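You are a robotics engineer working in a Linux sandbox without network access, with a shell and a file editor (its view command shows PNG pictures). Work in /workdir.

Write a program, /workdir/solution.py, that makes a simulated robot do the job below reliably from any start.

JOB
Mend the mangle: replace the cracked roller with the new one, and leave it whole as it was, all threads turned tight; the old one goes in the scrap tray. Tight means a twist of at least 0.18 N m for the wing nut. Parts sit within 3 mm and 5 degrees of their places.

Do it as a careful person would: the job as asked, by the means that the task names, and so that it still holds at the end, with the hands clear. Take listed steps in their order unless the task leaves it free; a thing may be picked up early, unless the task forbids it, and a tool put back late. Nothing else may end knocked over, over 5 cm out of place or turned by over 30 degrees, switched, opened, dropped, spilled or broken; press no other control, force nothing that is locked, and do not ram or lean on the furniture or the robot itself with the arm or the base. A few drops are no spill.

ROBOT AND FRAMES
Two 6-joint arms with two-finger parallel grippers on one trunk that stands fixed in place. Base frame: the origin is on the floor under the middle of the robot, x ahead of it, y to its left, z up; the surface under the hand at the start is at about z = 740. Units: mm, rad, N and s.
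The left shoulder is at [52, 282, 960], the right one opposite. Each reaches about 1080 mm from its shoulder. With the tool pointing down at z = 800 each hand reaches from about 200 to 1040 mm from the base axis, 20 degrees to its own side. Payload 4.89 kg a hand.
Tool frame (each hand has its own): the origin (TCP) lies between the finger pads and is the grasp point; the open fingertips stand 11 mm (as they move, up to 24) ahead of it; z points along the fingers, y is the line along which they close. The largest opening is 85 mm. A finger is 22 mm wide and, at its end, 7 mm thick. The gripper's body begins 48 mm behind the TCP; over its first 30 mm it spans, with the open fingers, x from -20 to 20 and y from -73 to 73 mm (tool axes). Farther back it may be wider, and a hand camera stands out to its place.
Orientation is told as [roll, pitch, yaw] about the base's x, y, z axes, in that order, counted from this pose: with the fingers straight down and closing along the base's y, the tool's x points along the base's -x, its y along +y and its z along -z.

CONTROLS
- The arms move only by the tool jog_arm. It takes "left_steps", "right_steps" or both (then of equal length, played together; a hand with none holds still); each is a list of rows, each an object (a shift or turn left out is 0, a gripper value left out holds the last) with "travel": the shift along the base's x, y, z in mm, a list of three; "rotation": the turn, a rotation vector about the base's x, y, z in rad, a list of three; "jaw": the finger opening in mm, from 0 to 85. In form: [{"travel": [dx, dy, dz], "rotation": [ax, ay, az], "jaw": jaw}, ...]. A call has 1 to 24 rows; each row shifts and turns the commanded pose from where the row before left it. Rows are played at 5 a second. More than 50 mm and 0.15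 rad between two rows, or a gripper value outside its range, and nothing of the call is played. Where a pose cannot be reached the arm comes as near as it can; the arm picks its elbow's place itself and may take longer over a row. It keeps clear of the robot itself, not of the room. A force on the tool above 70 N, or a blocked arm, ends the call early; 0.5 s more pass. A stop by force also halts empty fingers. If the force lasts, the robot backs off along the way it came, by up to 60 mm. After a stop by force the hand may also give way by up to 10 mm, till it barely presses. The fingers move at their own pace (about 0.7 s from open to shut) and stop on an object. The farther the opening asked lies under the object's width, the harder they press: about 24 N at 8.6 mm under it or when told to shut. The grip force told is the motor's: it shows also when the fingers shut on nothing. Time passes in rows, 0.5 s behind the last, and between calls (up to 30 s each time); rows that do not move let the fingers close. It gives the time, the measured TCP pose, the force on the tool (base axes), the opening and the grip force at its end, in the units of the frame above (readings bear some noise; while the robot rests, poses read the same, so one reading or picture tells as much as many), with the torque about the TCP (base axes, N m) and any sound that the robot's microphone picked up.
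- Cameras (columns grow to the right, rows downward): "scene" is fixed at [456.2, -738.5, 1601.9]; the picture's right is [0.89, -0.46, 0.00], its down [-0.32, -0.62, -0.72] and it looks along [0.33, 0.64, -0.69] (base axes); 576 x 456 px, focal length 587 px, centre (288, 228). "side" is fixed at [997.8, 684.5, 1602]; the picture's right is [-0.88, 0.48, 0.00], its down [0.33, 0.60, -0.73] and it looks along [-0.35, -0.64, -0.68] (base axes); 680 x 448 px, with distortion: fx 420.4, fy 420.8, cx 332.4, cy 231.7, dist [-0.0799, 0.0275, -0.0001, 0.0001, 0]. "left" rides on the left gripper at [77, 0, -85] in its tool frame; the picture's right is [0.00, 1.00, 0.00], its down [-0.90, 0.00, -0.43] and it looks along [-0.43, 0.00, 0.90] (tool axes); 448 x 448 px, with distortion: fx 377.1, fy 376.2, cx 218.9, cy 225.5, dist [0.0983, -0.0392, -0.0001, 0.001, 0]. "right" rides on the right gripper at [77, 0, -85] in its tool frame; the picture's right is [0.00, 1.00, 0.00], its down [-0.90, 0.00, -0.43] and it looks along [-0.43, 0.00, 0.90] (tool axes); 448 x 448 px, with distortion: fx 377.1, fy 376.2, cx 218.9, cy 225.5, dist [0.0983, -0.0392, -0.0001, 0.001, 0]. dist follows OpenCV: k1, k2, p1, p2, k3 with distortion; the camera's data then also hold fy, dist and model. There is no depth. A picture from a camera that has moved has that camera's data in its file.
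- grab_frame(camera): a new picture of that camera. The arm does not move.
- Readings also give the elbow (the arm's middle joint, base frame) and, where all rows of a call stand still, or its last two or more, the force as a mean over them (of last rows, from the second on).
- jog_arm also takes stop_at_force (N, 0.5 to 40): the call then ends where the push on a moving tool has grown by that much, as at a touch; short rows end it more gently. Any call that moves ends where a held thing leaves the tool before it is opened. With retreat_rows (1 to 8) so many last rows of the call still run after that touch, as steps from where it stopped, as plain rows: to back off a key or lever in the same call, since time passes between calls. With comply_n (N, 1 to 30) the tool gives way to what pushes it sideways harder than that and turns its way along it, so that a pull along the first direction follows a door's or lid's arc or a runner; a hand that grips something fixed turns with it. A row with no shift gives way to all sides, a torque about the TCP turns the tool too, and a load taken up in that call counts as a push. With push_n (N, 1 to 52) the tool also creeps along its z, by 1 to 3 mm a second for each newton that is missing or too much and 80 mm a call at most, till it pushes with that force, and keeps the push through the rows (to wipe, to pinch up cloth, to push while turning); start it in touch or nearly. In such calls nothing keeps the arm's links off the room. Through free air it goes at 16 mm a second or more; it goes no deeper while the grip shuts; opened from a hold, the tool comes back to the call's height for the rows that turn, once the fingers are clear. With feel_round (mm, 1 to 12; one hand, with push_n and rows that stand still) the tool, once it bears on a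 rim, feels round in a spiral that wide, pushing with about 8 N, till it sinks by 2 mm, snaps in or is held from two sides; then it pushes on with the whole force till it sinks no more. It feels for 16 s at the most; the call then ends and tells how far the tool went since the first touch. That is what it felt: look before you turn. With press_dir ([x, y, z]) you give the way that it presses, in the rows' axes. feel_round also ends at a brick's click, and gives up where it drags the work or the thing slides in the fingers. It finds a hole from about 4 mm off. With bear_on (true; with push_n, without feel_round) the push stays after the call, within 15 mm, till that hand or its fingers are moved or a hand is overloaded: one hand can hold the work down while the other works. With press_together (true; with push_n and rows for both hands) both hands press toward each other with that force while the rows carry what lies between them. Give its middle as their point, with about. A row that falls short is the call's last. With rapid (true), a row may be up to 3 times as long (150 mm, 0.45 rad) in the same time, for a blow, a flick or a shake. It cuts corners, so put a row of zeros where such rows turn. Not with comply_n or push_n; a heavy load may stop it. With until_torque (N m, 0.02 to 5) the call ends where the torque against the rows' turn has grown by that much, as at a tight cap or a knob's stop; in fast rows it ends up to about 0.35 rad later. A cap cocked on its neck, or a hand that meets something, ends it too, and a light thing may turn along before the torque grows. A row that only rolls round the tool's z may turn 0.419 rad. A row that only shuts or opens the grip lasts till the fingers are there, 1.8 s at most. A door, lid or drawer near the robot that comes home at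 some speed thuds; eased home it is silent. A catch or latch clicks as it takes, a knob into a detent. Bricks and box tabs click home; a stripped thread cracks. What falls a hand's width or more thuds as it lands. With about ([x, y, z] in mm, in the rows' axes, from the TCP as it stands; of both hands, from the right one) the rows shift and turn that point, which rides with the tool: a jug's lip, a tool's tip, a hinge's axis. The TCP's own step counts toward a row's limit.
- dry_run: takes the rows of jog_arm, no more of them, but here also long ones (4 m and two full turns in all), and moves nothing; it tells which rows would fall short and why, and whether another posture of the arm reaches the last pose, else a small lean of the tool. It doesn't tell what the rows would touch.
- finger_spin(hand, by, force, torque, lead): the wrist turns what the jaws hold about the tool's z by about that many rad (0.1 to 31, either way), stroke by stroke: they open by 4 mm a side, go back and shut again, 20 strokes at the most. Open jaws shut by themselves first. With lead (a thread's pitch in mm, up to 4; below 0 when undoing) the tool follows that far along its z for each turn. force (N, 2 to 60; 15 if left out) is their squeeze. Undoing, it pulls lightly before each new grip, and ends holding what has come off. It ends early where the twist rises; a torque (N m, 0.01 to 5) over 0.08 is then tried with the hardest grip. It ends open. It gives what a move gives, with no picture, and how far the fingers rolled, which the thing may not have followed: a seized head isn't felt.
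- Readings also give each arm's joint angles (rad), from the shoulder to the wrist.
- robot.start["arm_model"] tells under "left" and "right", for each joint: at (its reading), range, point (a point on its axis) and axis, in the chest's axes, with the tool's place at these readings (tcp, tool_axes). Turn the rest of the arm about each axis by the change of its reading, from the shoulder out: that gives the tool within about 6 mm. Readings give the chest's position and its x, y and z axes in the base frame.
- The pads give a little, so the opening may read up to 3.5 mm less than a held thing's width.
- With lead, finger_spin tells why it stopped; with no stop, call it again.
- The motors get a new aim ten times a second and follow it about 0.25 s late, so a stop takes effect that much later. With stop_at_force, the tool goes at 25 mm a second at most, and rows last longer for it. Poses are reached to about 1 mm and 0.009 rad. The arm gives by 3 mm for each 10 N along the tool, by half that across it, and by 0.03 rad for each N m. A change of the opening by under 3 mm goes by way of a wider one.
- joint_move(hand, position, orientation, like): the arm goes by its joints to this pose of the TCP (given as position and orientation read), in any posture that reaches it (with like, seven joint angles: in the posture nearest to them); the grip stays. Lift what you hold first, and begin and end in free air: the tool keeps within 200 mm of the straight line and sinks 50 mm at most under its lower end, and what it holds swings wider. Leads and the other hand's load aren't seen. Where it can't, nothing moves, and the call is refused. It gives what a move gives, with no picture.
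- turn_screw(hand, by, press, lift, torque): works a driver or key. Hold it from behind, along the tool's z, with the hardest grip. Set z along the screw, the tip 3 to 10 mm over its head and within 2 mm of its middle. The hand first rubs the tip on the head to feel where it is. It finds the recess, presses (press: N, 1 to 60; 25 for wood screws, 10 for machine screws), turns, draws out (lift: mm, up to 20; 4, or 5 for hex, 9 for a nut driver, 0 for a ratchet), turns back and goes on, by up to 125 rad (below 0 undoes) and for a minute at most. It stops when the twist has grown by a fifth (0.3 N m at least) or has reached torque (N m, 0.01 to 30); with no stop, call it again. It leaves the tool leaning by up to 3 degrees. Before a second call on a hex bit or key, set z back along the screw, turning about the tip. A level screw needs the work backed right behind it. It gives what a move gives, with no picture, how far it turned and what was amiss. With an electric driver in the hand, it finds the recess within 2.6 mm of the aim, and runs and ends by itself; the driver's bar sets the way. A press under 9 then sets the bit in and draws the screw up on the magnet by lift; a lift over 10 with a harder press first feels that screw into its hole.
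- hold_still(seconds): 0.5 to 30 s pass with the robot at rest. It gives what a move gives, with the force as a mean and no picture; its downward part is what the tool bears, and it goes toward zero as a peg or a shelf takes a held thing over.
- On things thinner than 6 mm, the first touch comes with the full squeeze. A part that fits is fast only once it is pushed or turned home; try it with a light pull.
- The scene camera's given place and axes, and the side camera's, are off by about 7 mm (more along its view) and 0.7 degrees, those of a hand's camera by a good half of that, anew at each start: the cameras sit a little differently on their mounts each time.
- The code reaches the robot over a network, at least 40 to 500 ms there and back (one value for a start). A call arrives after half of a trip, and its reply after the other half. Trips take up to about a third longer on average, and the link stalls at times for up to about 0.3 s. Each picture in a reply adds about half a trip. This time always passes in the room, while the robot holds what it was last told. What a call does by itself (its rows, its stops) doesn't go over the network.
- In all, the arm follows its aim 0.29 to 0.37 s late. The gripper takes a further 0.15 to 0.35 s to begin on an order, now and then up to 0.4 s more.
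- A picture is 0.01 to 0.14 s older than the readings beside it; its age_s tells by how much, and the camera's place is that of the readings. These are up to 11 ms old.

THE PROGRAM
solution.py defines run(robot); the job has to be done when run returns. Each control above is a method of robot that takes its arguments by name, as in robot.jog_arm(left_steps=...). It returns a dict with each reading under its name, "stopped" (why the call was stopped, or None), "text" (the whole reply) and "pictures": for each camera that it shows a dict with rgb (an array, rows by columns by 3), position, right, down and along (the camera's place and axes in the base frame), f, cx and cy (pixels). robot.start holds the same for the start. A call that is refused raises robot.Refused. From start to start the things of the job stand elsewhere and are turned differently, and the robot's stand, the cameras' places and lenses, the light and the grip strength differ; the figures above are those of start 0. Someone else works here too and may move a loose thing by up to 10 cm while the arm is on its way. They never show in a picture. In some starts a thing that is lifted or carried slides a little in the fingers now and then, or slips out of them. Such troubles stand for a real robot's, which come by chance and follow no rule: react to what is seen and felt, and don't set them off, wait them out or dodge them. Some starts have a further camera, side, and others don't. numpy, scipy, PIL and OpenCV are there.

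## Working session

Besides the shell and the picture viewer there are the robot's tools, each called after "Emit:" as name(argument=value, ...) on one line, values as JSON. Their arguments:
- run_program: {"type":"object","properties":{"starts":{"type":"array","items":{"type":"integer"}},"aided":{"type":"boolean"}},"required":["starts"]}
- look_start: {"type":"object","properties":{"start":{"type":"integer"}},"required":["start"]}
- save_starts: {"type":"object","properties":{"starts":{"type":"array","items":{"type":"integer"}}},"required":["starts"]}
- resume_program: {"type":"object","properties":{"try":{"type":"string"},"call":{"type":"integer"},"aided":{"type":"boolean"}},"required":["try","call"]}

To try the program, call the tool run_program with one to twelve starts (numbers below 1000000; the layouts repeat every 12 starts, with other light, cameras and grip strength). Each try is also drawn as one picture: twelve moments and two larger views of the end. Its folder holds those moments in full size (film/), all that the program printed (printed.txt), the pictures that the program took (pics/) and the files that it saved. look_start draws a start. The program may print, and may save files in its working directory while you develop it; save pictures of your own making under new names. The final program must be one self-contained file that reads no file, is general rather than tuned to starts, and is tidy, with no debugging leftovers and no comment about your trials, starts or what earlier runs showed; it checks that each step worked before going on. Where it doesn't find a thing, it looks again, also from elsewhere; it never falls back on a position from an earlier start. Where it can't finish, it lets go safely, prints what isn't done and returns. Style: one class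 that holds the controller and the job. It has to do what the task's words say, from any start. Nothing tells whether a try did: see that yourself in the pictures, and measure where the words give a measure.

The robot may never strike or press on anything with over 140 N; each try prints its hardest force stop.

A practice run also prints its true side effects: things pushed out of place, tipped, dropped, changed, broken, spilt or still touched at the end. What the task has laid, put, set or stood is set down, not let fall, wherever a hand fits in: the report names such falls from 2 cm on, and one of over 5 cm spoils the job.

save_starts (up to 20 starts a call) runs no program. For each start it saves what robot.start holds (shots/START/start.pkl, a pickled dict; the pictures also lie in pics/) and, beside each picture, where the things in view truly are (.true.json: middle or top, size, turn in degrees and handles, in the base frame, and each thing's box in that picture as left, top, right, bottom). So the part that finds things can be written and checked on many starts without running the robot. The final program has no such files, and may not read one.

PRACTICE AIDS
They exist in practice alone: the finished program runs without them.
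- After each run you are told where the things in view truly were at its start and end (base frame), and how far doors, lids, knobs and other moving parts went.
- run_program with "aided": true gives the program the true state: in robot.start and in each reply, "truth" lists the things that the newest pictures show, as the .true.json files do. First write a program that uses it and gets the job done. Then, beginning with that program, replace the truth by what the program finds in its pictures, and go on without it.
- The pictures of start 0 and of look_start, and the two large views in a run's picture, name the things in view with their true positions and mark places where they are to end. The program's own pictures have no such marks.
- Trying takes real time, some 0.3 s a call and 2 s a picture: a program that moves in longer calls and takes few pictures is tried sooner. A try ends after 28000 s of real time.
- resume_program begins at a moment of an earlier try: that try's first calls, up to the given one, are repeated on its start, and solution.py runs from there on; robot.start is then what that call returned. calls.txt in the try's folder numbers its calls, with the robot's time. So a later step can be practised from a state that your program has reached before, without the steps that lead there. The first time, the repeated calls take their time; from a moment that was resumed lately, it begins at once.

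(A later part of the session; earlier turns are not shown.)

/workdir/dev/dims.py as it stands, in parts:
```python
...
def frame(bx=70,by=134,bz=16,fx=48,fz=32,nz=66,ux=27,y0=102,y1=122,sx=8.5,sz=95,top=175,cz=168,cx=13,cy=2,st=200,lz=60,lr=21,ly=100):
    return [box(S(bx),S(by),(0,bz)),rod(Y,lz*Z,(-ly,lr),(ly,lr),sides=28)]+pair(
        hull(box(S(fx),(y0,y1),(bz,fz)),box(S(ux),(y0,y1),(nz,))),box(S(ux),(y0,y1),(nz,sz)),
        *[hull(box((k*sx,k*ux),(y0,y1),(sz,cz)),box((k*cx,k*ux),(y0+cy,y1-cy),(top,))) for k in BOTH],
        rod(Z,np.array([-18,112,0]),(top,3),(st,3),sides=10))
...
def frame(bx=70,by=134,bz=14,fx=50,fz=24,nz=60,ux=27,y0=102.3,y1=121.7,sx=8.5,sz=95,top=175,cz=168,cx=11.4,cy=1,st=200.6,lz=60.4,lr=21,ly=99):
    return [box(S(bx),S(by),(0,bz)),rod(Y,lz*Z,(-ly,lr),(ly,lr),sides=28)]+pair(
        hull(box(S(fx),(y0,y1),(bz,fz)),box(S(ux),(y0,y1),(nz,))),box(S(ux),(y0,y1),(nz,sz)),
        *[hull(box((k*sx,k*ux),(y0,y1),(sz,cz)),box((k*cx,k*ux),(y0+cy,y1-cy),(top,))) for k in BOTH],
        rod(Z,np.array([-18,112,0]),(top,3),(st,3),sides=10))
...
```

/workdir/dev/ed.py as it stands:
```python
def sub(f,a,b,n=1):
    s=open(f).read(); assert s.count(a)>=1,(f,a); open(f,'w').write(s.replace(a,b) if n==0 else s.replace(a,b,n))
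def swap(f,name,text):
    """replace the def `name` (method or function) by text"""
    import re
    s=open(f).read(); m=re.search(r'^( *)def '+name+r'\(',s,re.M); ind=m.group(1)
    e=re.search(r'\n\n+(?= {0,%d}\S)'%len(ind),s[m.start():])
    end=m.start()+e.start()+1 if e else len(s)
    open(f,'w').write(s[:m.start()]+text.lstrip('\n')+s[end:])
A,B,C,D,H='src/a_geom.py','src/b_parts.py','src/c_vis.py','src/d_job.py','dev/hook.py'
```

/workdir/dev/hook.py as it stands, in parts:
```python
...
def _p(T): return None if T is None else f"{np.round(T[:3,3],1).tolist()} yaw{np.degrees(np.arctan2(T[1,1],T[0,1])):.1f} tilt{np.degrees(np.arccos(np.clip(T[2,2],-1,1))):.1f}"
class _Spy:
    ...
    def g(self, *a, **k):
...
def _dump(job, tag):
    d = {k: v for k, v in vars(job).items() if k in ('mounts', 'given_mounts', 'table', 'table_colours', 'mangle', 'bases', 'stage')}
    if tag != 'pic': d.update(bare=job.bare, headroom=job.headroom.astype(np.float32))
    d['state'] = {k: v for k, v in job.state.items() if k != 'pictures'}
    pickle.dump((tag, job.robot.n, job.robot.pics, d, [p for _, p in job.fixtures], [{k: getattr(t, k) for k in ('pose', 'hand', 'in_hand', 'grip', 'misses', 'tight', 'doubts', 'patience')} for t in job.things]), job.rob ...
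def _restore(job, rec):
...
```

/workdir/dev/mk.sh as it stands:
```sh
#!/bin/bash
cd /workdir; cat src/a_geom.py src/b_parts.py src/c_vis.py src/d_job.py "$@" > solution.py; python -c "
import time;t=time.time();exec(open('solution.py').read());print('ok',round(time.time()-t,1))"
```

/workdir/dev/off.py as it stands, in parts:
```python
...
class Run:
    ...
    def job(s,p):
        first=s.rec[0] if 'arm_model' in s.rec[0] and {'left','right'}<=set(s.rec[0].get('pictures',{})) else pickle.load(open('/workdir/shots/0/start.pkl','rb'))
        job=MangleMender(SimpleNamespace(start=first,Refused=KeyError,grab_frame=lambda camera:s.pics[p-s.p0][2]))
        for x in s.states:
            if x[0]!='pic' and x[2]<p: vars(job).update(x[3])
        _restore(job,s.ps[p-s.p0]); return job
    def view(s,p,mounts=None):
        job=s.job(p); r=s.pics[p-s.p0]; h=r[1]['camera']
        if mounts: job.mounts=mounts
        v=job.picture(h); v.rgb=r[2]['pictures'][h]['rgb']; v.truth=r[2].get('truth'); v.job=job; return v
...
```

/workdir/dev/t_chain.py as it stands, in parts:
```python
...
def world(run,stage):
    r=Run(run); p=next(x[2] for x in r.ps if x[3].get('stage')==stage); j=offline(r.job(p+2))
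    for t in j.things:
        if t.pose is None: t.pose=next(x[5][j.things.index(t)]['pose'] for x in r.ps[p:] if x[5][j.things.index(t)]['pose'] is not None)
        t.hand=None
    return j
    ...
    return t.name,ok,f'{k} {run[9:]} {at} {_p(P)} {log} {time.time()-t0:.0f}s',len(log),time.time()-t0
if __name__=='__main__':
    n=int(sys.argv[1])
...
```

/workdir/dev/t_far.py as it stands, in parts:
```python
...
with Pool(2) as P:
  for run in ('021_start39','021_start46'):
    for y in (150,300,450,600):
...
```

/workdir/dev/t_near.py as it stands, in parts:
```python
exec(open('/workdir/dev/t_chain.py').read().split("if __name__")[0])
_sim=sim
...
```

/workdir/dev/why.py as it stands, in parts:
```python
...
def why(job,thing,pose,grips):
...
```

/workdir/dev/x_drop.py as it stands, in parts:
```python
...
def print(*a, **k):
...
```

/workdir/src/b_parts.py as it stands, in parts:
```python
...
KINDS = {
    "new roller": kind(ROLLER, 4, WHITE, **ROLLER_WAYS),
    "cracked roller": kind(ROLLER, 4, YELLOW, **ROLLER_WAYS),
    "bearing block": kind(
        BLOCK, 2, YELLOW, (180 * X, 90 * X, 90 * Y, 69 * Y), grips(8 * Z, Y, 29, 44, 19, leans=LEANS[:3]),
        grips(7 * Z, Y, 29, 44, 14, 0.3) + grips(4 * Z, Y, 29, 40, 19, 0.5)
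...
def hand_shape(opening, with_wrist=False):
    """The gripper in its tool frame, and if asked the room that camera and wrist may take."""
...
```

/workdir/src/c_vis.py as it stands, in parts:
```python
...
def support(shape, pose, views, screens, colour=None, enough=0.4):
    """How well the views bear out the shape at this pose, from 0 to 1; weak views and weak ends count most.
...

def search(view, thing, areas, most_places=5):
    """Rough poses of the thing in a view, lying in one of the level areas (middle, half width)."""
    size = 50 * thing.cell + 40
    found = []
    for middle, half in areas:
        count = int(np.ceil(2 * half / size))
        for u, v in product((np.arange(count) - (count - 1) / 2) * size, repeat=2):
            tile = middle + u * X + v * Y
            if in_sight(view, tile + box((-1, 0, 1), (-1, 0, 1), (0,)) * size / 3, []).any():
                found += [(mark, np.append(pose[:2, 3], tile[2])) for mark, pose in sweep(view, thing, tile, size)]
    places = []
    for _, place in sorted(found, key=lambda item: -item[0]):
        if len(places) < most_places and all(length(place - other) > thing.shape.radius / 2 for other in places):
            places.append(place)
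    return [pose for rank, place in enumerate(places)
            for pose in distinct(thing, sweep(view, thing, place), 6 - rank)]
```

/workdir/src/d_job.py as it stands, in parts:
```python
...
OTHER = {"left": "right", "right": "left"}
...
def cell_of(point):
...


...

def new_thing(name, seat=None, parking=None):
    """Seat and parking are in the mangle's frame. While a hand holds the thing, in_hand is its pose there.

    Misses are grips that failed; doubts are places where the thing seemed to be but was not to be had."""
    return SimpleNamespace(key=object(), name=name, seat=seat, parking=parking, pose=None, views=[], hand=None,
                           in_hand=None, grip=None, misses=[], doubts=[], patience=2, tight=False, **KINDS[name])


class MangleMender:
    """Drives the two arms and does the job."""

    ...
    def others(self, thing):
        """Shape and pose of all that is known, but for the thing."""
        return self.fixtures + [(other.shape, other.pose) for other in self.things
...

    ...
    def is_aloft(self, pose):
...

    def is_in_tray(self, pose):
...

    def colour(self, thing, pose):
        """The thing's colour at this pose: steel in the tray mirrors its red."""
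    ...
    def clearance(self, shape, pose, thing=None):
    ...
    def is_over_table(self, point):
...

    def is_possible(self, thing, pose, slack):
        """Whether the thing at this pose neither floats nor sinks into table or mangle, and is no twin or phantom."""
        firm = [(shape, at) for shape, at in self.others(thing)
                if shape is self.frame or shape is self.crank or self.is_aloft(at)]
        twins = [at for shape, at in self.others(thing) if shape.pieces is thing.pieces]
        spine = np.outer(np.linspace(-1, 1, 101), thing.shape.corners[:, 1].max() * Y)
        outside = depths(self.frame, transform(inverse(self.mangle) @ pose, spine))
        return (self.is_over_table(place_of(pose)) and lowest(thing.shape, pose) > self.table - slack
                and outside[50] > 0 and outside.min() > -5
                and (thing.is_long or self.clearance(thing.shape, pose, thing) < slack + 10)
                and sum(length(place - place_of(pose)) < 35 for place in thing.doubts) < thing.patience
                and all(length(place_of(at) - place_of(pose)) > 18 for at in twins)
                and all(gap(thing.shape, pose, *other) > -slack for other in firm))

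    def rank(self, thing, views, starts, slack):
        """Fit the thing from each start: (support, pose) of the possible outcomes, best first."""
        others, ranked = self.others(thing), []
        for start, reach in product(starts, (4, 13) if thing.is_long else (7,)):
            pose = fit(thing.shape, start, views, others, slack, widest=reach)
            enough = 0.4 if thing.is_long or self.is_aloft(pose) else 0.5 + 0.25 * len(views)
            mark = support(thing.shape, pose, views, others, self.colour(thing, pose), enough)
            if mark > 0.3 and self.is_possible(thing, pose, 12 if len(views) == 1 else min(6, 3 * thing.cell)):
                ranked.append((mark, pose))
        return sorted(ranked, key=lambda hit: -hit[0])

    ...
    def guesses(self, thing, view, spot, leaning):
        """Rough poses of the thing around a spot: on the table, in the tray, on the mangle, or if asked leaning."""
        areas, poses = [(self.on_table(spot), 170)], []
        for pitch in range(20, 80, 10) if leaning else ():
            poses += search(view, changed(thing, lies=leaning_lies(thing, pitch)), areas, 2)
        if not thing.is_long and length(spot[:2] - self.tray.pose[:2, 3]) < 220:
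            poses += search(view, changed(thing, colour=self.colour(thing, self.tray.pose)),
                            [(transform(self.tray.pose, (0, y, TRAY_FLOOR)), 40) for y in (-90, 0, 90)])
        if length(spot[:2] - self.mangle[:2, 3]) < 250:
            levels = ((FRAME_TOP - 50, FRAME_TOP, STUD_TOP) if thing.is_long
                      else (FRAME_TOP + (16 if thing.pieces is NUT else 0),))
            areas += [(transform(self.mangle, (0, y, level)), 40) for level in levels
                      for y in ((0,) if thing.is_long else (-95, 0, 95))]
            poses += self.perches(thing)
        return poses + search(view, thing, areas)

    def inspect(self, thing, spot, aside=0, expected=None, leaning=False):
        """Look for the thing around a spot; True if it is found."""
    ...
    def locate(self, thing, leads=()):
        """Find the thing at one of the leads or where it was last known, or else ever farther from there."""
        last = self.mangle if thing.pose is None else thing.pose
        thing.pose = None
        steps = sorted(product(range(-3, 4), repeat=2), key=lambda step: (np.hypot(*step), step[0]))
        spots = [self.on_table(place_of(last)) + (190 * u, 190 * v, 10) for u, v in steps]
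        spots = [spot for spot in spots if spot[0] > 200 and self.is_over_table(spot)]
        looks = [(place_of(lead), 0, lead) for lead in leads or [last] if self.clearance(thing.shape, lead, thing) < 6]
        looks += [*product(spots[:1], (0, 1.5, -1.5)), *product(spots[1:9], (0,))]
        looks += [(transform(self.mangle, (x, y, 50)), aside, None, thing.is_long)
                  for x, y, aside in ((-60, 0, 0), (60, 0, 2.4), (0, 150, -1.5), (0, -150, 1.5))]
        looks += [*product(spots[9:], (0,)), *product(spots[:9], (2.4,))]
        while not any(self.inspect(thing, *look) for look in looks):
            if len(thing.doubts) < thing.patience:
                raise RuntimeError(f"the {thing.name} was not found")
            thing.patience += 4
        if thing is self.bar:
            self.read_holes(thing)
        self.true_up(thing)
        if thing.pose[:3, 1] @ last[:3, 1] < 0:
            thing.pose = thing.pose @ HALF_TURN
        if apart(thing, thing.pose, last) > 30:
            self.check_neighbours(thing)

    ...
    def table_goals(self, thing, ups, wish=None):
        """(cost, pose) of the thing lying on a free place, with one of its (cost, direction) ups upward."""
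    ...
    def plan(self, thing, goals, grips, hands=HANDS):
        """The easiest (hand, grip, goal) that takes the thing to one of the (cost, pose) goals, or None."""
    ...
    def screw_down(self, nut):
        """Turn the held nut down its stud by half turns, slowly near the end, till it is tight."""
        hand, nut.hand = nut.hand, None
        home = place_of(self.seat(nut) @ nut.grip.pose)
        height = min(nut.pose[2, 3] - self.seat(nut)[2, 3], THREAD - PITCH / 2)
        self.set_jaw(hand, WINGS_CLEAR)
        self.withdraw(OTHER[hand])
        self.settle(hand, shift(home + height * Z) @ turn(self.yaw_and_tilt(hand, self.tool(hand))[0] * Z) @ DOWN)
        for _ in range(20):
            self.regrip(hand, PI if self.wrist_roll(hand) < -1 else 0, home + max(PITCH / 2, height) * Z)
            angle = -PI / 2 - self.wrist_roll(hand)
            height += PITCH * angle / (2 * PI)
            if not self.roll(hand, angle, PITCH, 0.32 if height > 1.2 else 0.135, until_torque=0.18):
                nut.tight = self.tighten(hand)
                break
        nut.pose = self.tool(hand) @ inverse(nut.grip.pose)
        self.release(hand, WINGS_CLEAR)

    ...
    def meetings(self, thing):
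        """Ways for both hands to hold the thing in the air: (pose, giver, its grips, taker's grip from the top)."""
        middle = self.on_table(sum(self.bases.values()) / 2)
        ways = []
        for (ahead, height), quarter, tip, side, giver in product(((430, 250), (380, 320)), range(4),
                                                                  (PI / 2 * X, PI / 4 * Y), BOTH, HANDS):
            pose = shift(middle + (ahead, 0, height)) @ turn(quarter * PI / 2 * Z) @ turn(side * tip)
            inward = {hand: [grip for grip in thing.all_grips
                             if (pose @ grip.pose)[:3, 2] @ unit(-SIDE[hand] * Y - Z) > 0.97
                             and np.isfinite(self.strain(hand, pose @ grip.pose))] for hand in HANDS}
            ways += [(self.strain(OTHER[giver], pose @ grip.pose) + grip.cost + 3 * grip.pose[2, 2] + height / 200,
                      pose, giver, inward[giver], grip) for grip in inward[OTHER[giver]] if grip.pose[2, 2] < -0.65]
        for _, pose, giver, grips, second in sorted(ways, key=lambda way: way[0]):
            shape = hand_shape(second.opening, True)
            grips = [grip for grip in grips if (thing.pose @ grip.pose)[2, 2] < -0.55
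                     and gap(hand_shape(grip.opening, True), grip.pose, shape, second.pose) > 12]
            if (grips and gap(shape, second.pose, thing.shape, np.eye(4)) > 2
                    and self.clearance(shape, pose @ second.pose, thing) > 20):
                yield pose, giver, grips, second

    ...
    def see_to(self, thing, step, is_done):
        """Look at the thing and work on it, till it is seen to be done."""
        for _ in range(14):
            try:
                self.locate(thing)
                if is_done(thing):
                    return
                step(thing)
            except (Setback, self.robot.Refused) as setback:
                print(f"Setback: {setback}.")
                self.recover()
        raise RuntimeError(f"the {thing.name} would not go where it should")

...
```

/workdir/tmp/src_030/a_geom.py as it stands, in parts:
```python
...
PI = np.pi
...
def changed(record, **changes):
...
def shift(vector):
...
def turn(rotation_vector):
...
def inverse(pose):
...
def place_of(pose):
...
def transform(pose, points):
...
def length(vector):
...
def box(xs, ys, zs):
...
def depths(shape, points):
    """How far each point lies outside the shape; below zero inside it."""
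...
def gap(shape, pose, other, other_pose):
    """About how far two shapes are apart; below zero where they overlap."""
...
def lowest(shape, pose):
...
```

```bash
cd /workdir && cat > /tmp/e.py <<'E'
exec(open('dev/ed.py').read())
swap(D,'is_possible','''
    def handicap(self, thing, place):
        """In clutter much looks like a small part, so a wary search marks down what isn't on bare table."""
        if not thing.wary or self.is_aloft(shift(place)):
            return 0
        return 0.18 * (np.mean([self.bare[cell_of(place + step)] for step in box(*[(-14, 0, 14)] * 2, (0,))]) < 0.8)

    def is_possible(self, thing, pose, slack):
        """Whether the thing at this pose neither floats nor sinks into anything firm, and is no twin or phantom."""
        firm = [(shape, at) for shape, at in self.others(thing) if shape is not self.studs and (
            thing.wary or shape is self.frame or shape is self.crank or self.is_aloft(at)
            or not thing.is_long and self.is_in_tray(at))]
        twins = [at for shape, at in self.others(thing) if shape.pieces is thing.pieces]
        spine = np.outer(np.linspace(-1, 1, 101), thing.shape.corners[:, 1].max() * Y)
        return (self.is_over_table(place_of(pose)) and lowest(thing.shape, pose) > self.table - slack
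                and depths(self.frame, transform(inverse(self.mangle) @ pose, spine)).min() > -5
                and (thing.is_long or self.clearance(thing.shape, pose, thing) < slack + 10)
                and sum(length(place - place_of(pose)) < 35 for place in thing.doubts) < thing.patience
                and all(length(place_of(at) - place_of(pose)) > 18 for at in twins)
                and all(gap(thing.shape, pose, shape, at) > -slack
                        and depths(shape, place_of(inverse(at) @ pose)[None])[0] > max(0, 6 - slack)
                        for shape, at in firm))
''')
sub(D,'''            mark = support(thing.shape, pose, views, others, self.colour(thing, pose), enough)
''','''            mark = (support(thing.shape, pose, views, others, self.colour(thing, pose), enough)
                    - self.handicap(thing, place_of(pose)))
''')
sub(D,"        return poses + search(view, thing, areas)\n","        return poses + search(view, thing, areas, handicap=lambda place: self.handicap(thing, place))\n")
sub(C,'def search(view, thing, areas, most_places=5):','def search(view, thing, areas, most_places=5, handicap=lambda place: 0):')
sub(C,"    for _, place in sorted(found, key=lambda item: -item[0]):\n        if len(places)","    for _, place in sorted(found, key=lambda item: handicap(item[1]) - item[0]):\n        if len(places)")
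sub(D,'''        while not any(self.inspect(thing, *look) for look in looks):
            if len(thing.doubts) < thing.patience:
                raise RuntimeError(f"the {thing.name} was not found")
            thing.patience += 4
''','''        thing.wary = not thing.is_long and not thing.in_clutter
        while not any(self.inspect(thing, *look) for look in looks):
            if thing.wary:
                thing.wary = False
            elif len(thing.doubts) >= thing.patience:
                thing.patience += 4
            else:
                raise RuntimeError(f"the {thing.name} was not found")
''')
E
python /tmp/e.py; grep -n "doubts" src/d_job.py
```

```text
57:    Misses are grips that failed; doubts are places where the thing seemed to be but was not to be had."""
59:                           in_hand=None, grip=None, misses=[], doubts=[], patience=2, tight=False, **KINDS[name])
444:                and sum(length(place - place_of(pose)) < 35 for place in thing.doubts) < thing.patience
551:            elif len(thing.doubts) >= thing.patience:
597:            thing.doubts.append(place_of(thing.pose))
723:        thing.misses, thing.doubts = [], []
1085:        thing.doubts.append(place_of(thing.pose))
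```

```bash
cd /workdir && cat > /tmp/e.py <<'E'
exec(open('dev/ed.py').read())
sub(D,"        thing.wary = not thing.is_long and not thing.in_clutter\n","")
sub(D,"        thing.misses, thing.doubts = [], []\n","        thing.misses, thing.doubts, thing.wary = [], [], not thing.is_long\n")
swap(D,'new_thing','''
def new_thing(name, seat=None, parking=None):
    """Seat and parking are in the mangle's frame. While a hand holds the thing, in_hand is its pose there.

    Misses are grips that failed; doubts are places where the thing seemed to be but was not to be had.
    The search for a small part is wary of clutter until the whole table has been looked over."""
    return SimpleNamespace(key=object(), name=name, seat=seat, parking=parking, pose=None, views=[], hand=None,
                           in_hand=None, grip=None, misses=[], doubts=[], patience=2, tight=False,
                           wary=not KINDS[name]["is_long"], **KINDS[name])
''')
sub(D,"for _ in range(14):","for _ in range(20):")
sub(H,"'doubts', 'patience')","'doubts', 'patience', 'wary')")
E
python /tmp/e.py; sed -n 52,70p src/d_job.py; cat > /tmp/s.py <<'E'
exec(open('/workdir/dev/t_chain.py').read().split("if __name__")[0])
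j=world('021_start39',7); t=j.bar
t.pose=shift((500,-50,747.7))@turn(PI*Y)
goals = j.table_goals(t, [(0, Z)])
for k,(pose,giver,grips,second) in enumerate(j.meetings(t)):
    fetch=j.plan(t,[(0,pose)],grips,[giver]); lay=fetch and j.plan(changed(t,pose=pose,hand=OTHER[giver]),goals,[second])
    d=lambda g:(g.point.tolist(),g.width,round(length(place_of(g.pose)-g.point)))
    if k<6 or fetch: print(k,_p(pose),giver,len(grips),d(second),fetch and d(fetch[1]),bool(lay))
    if k>70: break
E
OMP_NUM_THREADS=1 python /tmp/s.py
```

```text
def new_thing(name, seat=None, parking=None):
    """Seat and parking are in the mangle's frame. While a hand holds the thing, in_hand is its pose there.

    Misses are grips that failed; doubts are places where the thing seemed to be but was not to be had.
    The search for a small part is wary of clutter until the whole table has been looked over."""
    return SimpleNamespace(key=object(), name=name, seat=seat, parking=parking, pose=None, views=[], hand=None,
                           in_hand=None, grip=None, misses=[], doubts=[], patience=2, tight=False,
                           wary=not KINDS[name]["is_long"], **KINDS[name])


class MangleMender:
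    """Drives the two arms and does the job."""

    def __init__(self, robot):
        self.robot = robot
        self.state = robot.start
        self.bases = {hand: self.state["chest position"]
0 [490.1, -0.0, 989.5] yaw-90.0 tilt90.0 right 29 ([0.0, 0.0, 0.0], 54, 15) ([-0.0, -35.0, -0.0], 54, 21) False
1 [490.1, -0.0, 989.5] yaw90.0 tilt90.0 right 29 ([0.0, 0.0, 0.0], 54, 15) ([-0.0, -35.0, -0.0], 54, 21) False
2 [490.1, -0.0, 989.5] yaw90.0 tilt90.0 left 29 ([0.0, 0.0, 0.0], 54, 15) ([0.0, 35.0, 0.0], 54, 21) False
3 [490.1, -0.0, 989.5] yaw-90.0 tilt90.0 left 29 ([0.0, 0.0, 0.0], 54, 15) ([0.0, 35.0, 0.0], 54, 21) False
4 [490.1, -0.0, 989.5] yaw90.0 tilt90.0 right 31 ([0.0, 0.0, 0.0], 54, 15) ([-0.0, -35.0, -0.0], 54, 21) False
5 [490.1, -0.0, 989.5] yaw-90.0 tilt90.0 right 31 ([0.0, 0.0, 0.0], 54, 15) ([0.0, 35.0, 0.0], 54, 21) False
6 [490.1, -0.0, 989.5] yaw90.0 tilt90.0 left 31 ([0.0, 0.0, 0.0], 54, 15) ([0.0, 35.0, 0.0], 54, 21) False
7 [490.1, -0.0, 989.5] yaw-90.0 tilt90.0 left 31 ([0.0, 0.0, 0.0], 54, 15) ([-0.0, -35.0, -0.0], 54, 21) False
8 [490.1, -0.0, 989.5] yaw90.0 tilt90.0 right 31 ([0.0, 0.0, 0.0], 54, 15) ([-0.0, -35.0, -0.0], 54, 21) False
9 [490.1, -0.0, 989.5] yaw-90.0 tilt90.0 right 31 ([0.0, 0.0, 0.0], 54, 15) ([0.0, 35.0, 0.0], 54, 21) False
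10 [490.1, -0.0, 989.5] yaw90.0 tilt90.0 left 31 ([0.0, 0.0, 0.0], 54, 15) ([0.0, 35.0, 0.0], 54, 21) False
11 [490.1, -0.0, 989.5] yaw-90.0 tilt90.0 left 31 ([0.0, 0.0, 0.0], 54, 15) ([-0.0, -35.0, -0.0], 54, 21) False
12 [440.1, -0.0, 1059.5] yaw-90.0 tilt90.0 right 29 ([0.0, 0.0, 0.0], 54, 15) ([-0.0, -35.0, -0.0], 54, 21) False
13 [440.1, -0.0, 1059.5] yaw90.0 tilt90.0 right 29 ([0.0, 0.0, 0.0], 54, 15) ([-0.0, -35.0, -0.0], 54, 21) False
14 [440.1, -0.0, 1059.5] yaw90.0 tilt90.0 left 29 ([0.0, 0.0, 0.0], 54, 15) ([0.0, 35.0, 0.0], 54, 21) False
15 [440.1, -0.0, 1059.5] yaw-90.0 tilt90.0 left 29 ([0.0, 0.0, 0.0], 54, 15) ([0.0, 35.0, 0.0], 54, 21) False
16 [490.1, -0.0, 989.5] yaw90.0 tilt90.0 right 30 ([0.0, 35.0, 0.0], 54, 15) ([0.0, 0.0, 0.0], 54, 21) False
17 [490.1, -0.0, 989.5] yaw-90.0 tilt90.0 right 30 ([-0.0, -35.0, -0.0], 54, 15) ([0.0, 0.0, 0.0], 54, 21) False
18 [490.1, -0.0, 989.5] yaw90.0 tilt90.0 left 30 ([-0.0, -35.0, -0.0], 54, 15) ([0.0, 0.0, 0.0], 54, 21) False
19 [490.1, -0.0, 989.5] yaw-90.0 tilt90.0 left 30 ([0.0, 35.0, 0.0], 54, 15) ([0.0, 0.0, 0.0], 54, 21) False
20 [490.1, -0.0, 989.5] yaw90.0 tilt90.0 right 23 ([-0.0, -35.0, -0.0], 54, 15) ([0.0, 0.0, 0.0], 54, 21) False
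21 [490.1, -0.0, 989.5] yaw-90.0 tilt90.0 right 23 ([0.0, 35.0, 0.0], 54, 15) ([0.0, 0.0, 0.0], 54, 21) False
22 [490.1, -0.0, 989.5] yaw90.0 tilt90.0 left 23 ([0.0, 35.0, 0.0], 54, 15) ([0.0, 0.0, 0.0], 54, 21) False
23 [490.1, -0.0, 989.5] yaw-90.0 tilt90.0 left 23 ([-0.0, -35.0, -0.0], 54, 15) ([0.0, 0.0, 0.0], 54, 21) False
24 [440.1, -0.0, 1059.5] yaw90.0 tilt90.0 right 31 ([0.0, 0.0, 0.0], 54, 15) ([-0.0, -35.0, -0.0], 54, 21) False
25 [440.1, -0.0, 1059.5] yaw-90.0 tilt90.0 right 31 ([0.0, 0.0, 0.0], 54, 15) ([0.0, 35.0, 0.0], 54, 21) False
26 [440.1, -0.0, 1059.5] yaw90.0 tilt90.0 left 31 ([0.0, 0.0, 0.0], 54, 15) ([0.0, 35.0, 0.0], 54, 21) False
27 [440.1, -0.0, 1059.5] yaw-90.0 tilt90.0 left 31 ([0.0, 0.0, 0.0], 54, 15) ([-0.0, -35.0, -0.0], 54, 21) False
28 [490.1, -0.0, 989.5] yaw90.0 tilt90.0 right 22 ([-0.0, -35.0, -0.0], 54, 15) ([0.0, 0.0, 0.0], 54, 21) False
29 [490.1, -0.0, 989.5] yaw-90.0 tilt90.0 right 22 ([0.0, 35.0, 0.0], 54, 15) ([0.0, 0.0, 0.0], 54, 21) False
30 [490.1, -0.0, 989.5] yaw90.0 tilt90.0 left 22 ([0.0, 35.0, 0.0], 54, 15) ([0.0, 0.0, 0.0], 54, 21) False
31 [490.1, -0.0, 989.5] yaw-90.0 tilt90.0 left 22 ([-0.0, -35.0, -0.0], 54, 15) ([0.0, 0.0, 0.0], 54, 21) False
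32 [440.1, -0.0, 1059.5] yaw90.0 tilt90.0 right 31 ([0.0, 0.0, 0.0], 54, 15) ([-0.0, -35.0, -0.0], 54, 21) False
33 [440.1, -0.0, 1059.5] yaw-90.0 tilt90.0 right 31 ([0.0, 0.0, 0.0], 54, 15) ([0.0, 35.0, 0.0], 54, 21) False
34 [440.1, -0.0, 1059.5] yaw90.0 tilt90.0 left 31 ([0.0, 0.0, 0.0], 54, 15) ([0.0, 35.0, 0.0], 54, 21) False
35 [440.1, -0.0, 1059.5] yaw-90.0 tilt90.0 left 31 ([0.0, 0.0, 0.0], 54, 15) ([-0.0, -35.0, -0.0], 54, 21) False
36 [490.1, -0.0, 989.5] yaw90.0 tilt90.0 right 32 ([0.0, 35.0, 0.0], 54, 15) ([0.0, 0.0, 0.0], 54, 21) False
37 [490.1, -0.0, 989.5] yaw-90.0 tilt90.0 right 32 ([-0.0, -35.0, -0.0], 54, 15) ([0.0, 0.0, 0.0], 54, 21) False
38 [490.1, -0.0, 989.5] yaw90.0 tilt90.0 left 32 ([-0.0, -35.0, -0.0], 54, 15) ([0.0, 0.0, 0.0], 54, 21) False
39 [490.1, -0.0, 989.5] yaw-90.0 tilt90.0 left 32 ([0.0, 35.0, 0.0], 54, 15) ([0.0, 0.0, 0.0], 54, 21) False
40 [490.1, -0.0, 989.5] yaw90.0 tilt90.0 right 25 ([-0.0, -35.0, -0.0], 54, 15) ([0.0, 35.0, 0.0], 54, 21) False
41 [490.1, -0.0, 989.5] yaw-90.0 tilt90.0 right 25 ([0.0, 35.0, 0.0], 54, 15) ([-0.0, -35.0, -0.0], 54, 21) False
42 [490.1, -0.0, 989.5] yaw90.0 tilt90.0 left 25 ([0.0, 35.0, 0.0], 54, 15) ([-0.0, -35.0, -0.0], 54, 21) False
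43 [490.1, -0.0, 989.5] yaw-90.0 tilt90.0 left 25 ([-0.0, -35.0, -0.0], 54, 15) ([0.0, 35.0, 0.0], 54, 21) False
44 [490.1, -0.0, 989.5] yaw-90.0 tilt90.0 right 33 ([0.0, 0.0, 0.0], 54, 21) ([-0.0, -35.0, -0.0], 54, 21) True
45 [490.1, -0.0, 989.5] yaw90.0 tilt90.0 right 33 ([0.0, 0.0, 0.0], 54, 21) ([-0.0, -35.0, -0.0], 54, 21) True
46 [490.1, -0.0, 989.5] yaw90.0 tilt90.0 left 33 ([0.0, 0.0, 0.0], 54, 21) ([0.0, 35.0, 0.0], 54, 21) True
47 [490.1, -0.0, 989.5] yaw-90.0 tilt90.0 left 33 ([0.0, 0.0, 0.0], 54, 21) ([0.0, 35.0, 0.0], 54, 21) True
48 [490.1, -0.0, 989.5] yaw90.0 tilt90.0 right 32 ([0.0, 35.0, 0.0], 54, 15) ([0.0, 0.0, 0.0], 54, 21) False
49 [490.1, -0.0, 989.5] yaw-90.0 tilt90.0 right 32 ([-0.0, -35.0, -0.0], 54, 15) ([0.0, 0.0, 0.0], 54, 21) False
50 [490.1, -0.0, 989.5] yaw90.0 tilt90.0 left 32 ([-0.0, -35.0, -0.0], 54, 15) ([0.0, 0.0, 0.0], 54, 21) False
51 [490.1, -0.0, 989.5] yaw-90.0 tilt90.0 left 32 ([0.0, 35.0, 0.0], 54, 15) ([0.0, 0.0, 0.0], 54, 21) False
52 [490.1, -0.0, 989.5] yaw90.0 tilt90.0 right 25 ([-0.0, -35.0, -0.0], 54, 15) ([0.0, 35.0, 0.0], 54, 21) False
53 [490.1, -0.0, 989.5] yaw-90.0 tilt90.0 right 25 ([0.0, 35.0, 0.0], 54, 15) ([-0.0, -35.0, -0.0], 54, 21) False
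54 [490.1, -0.0, 989.5] yaw90.0 tilt90.0 left 25 ([0.0, 35.0, 0.0], 54, 15) ([-0.0, -35.0, -0.0], 54, 21) False
55 [490.1, -0.0, 989.5] yaw-90.0 tilt90.0 left 25 ([-0.0, -35.0, -0.0], 54, 15) ([0.0, 35.0, 0.0], 54, 21) False
56 [440.1, -0.0, 1059.5] yaw-90.0 tilt90.0 right 30 ([-0.0, -35.0, -0.0], 54, 15) ([0.0, 0.0, 0.0], 54, 21) False
57 [440.1, -0.0, 1059.5] yaw90.0 tilt90.0 right 30 ([0.0, 35.0, 0.0], 54, 15) ([0.0, 0.0, 0.0], 54, 21) False
58 [440.1, -0.0, 1059.5] yaw90.0 tilt90.0 left 30 ([-0.0, -35.0, -0.0], 54, 15) ([0.0, 0.0, 0.0], 54, 21) False
59 [440.1, -0.0, 1059.5] yaw-90.0 tilt90.0 left 30 ([0.0, 35.0, 0.0], 54, 15) ([0.0, 0.0, 0.0], 54, 21) False
60 [440.1, -0.0, 1059.5] yaw90.0 tilt90.0 right 23 ([-0.0, -35.0, -0.0], 54, 15) ([0.0, 0.0, 0.0], 54, 21) False
61 [440.1, -0.0, 1059.5] yaw-90.0 tilt90.0 right 23 ([0.0, 35.0, 0.0], 54, 15) ([0.0, 0.0, 0.0], 54, 21) False
62 [440.1, -0.0, 1059.5] yaw90.0 tilt90.0 left 23 ([0.0, 35.0, 0.0], 54, 15) ([0.0, 0.0, 0.0], 54, 21) False
63 [440.1, -0.0, 1059.5] yaw-90.0 tilt90.0 left 23 ([-0.0, -35.0, -0.0], 54, 15) ([0.0, 0.0, 0.0], 54, 21) False
64 [490.1, -0.0, 989.5] yaw90.0 tilt90.0 right 41 ([0.0, 0.0, 0.0], 54, 21) ([-0.0, -35.0, -0.0], 54, 21) True
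65 [490.1, -0.0, 989.5] yaw-90.0 tilt90.0 right 41 ([0.0, 0.0, 0.0], 54, 21) ([-0.0, -35.0, -0.0], 54, 21) True
66 [490.1, -0.0, 989.5] yaw90.0 tilt90.0 left 41 ([0.0, 0.0, 0.0], 54, 21) ([-0.0, -35.0, -0.0], 54, 21) True
67 [490.1, -0.0, 989.5] yaw-90.0 tilt90.0 left 41 ([0.0, 0.0, 0.0], 54, 21) ([0.0, 35.0, 0.0], 54, 21) True
68 [440.1, -0.0, 1059.5] yaw-90.0 tilt90.0 right 22 ([0.0, 35.0, 0.0], 54, 15) ([0.0, 0.0, 0.0], 54, 21) False
69 [440.1, -0.0, 1059.5] yaw90.0 tilt90.0 right 22 ([-0.0, -35.0, -0.0], 54, 15) ([0.0, 0.0, 0.0], 54, 21) False
70 [440.1, -0.0, 1059.5] yaw90.0 tilt90.0 left 22 ([0.0, 35.0, 0.0], 54, 15) ([0.0, 0.0, 0.0], 54, 21) False
71 [440.1, -0.0, 1059.5] yaw-90.0 tilt90.0 left 22 ([-0.0, -35.0, -0.0], 54, 15) ([0.0, 0.0, 0.0], 54, 21) False
```

```bash
cd /workdir && cat > /tmp/e.py <<'E'
exec(open('dev/ed.py').read())
sub(D,'''            if (grips and gap(shape, second.pose, thing.shape, np.eye(4)) > 2
''','''            if (grips and lowest(hand_shape(second.width), second.pose) > lowest(thing.shape, np.eye(4))
                    and gap(shape, second.pose, thing.shape, np.eye(4)) > 2
''')
E
python /tmp/e.py; OMP_NUM_THREADS=1 timeout 400 python dev/t_chain.py 40 6 5; cat > dev/t_ph.py <<'E'
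exec(open('/workdir/dev/why.py').read())
r=Run('033_start138')
for p in (107,112,115,119,122,123,125,127,130,134):
    j=r.job(p); t=j.nuts[1]; v=r.view(p); t0=time.time(); e=place_of(v.pose); d=v.pose[:3,2]; spot=e+d*(750-e[2])/d[2]
    for t.wary in (True,False):
        R=j.rank(t,[v],j.guesses(t,v,spot,False),(10, 10, 3, 0.1, 0.1, 0.3))
        print(p,t.wary,[(round(float(m),2),place_of(q).round().astype(int).tolist()) for m,q in R[:2]],end=' | ')
    print()
E
OMP_NUM_THREADS=1 python dev/t_ph.py
```

```text
top bar 38 of 40 grips Counter({3: 31, 1: 5, 4: 1, 2: 1}) max s 7
    False 15 24 [212. 160.] [956.1, 160.5, 747.9] yaw-118.0 tilt0.0 [] 2s
    False 30 24 [271.  36.] [1014.5, 36.5, 766.7] yaw162.0 tilt90.0 [] 6s
leaf spring 38 of 40 grips Counter({3: 29, 1: 6, 2: 2, 4: 1}) max s 7
    False 7 39 [-21. -60.] [772.7, -110.5, 766.2] yaw50.0 tilt98.0 [] 6s
    False 36 38 [-13.   1.] [780.8, 51.1, 767.4] yaw-126.0 tilt180.0 [] 7s
107 True [(0.32, [873, -373, 752])] | 107 False [(0.53, [872, -362, 752]), (0.5, [873, -373, 752])] | 
112 True [(0.33, [523, -360, 750])] | 112 False [(0.44, [794, -193, 750]), (0.43, [874, -349, 754])] | 
115 True [(0.36, [516, -350, 746]), (0.34, [516, -350, 746])] | 115 False [(0.48, [875, -373, 755]), (0.48, [875, -348, 750])] | 
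119 True [(0.6, [508, -347, 743]), (0.43, [507, -347, 745])] | 119 False [(0.51, [365, -402, 749]), (0.5, [372, -396, 749])] | 
122 True [] | 122 False [(0.45, [888, -503, 751]), (0.41, [907, -508, 751])] | 
123 True [] | 123 False [(0.52, [824, -187, 751]), (0.44, [816, -184, 751])] | 
125 True [] | 125 False [(0.43, [923, -471, 754]), (0.4, [874, -348, 749])] | 
127 True [(0.46, [369, -517, 750]), (0.42, [369, -517, 750])] | 127 False [(0.64, [369, -517, 750]), (0.6, [369, -517, 750])] | 
130 True [(0.65, [508, -349, 742]), (0.65, [508, -349, 742])] | 130 False [(0.57, [383, -157, 750]), (0.5, [383, -125, 750])] | 
134 True [(0.34, [872, -360, 750])] | 134 False [(0.52, [872, -360, 750]), (0.42, [932, -467, 755])] | 
```

```bash
cd /workdir && wc -l src/*.py && dev/mk.sh dev/hook.py && ls runs 2>/dev/null | tail -5; ls
```

```text
  158 src/a_geom.py
  147 src/b_parts.py
  260 src/c_vis.py
 1142 src/d_job.py
 1707 total
ok 0.8
033_start139
033_start140
033_start141
033_start142
033_start143
dev
pics
runs
shots
solution.py
src
start0
tmp
```

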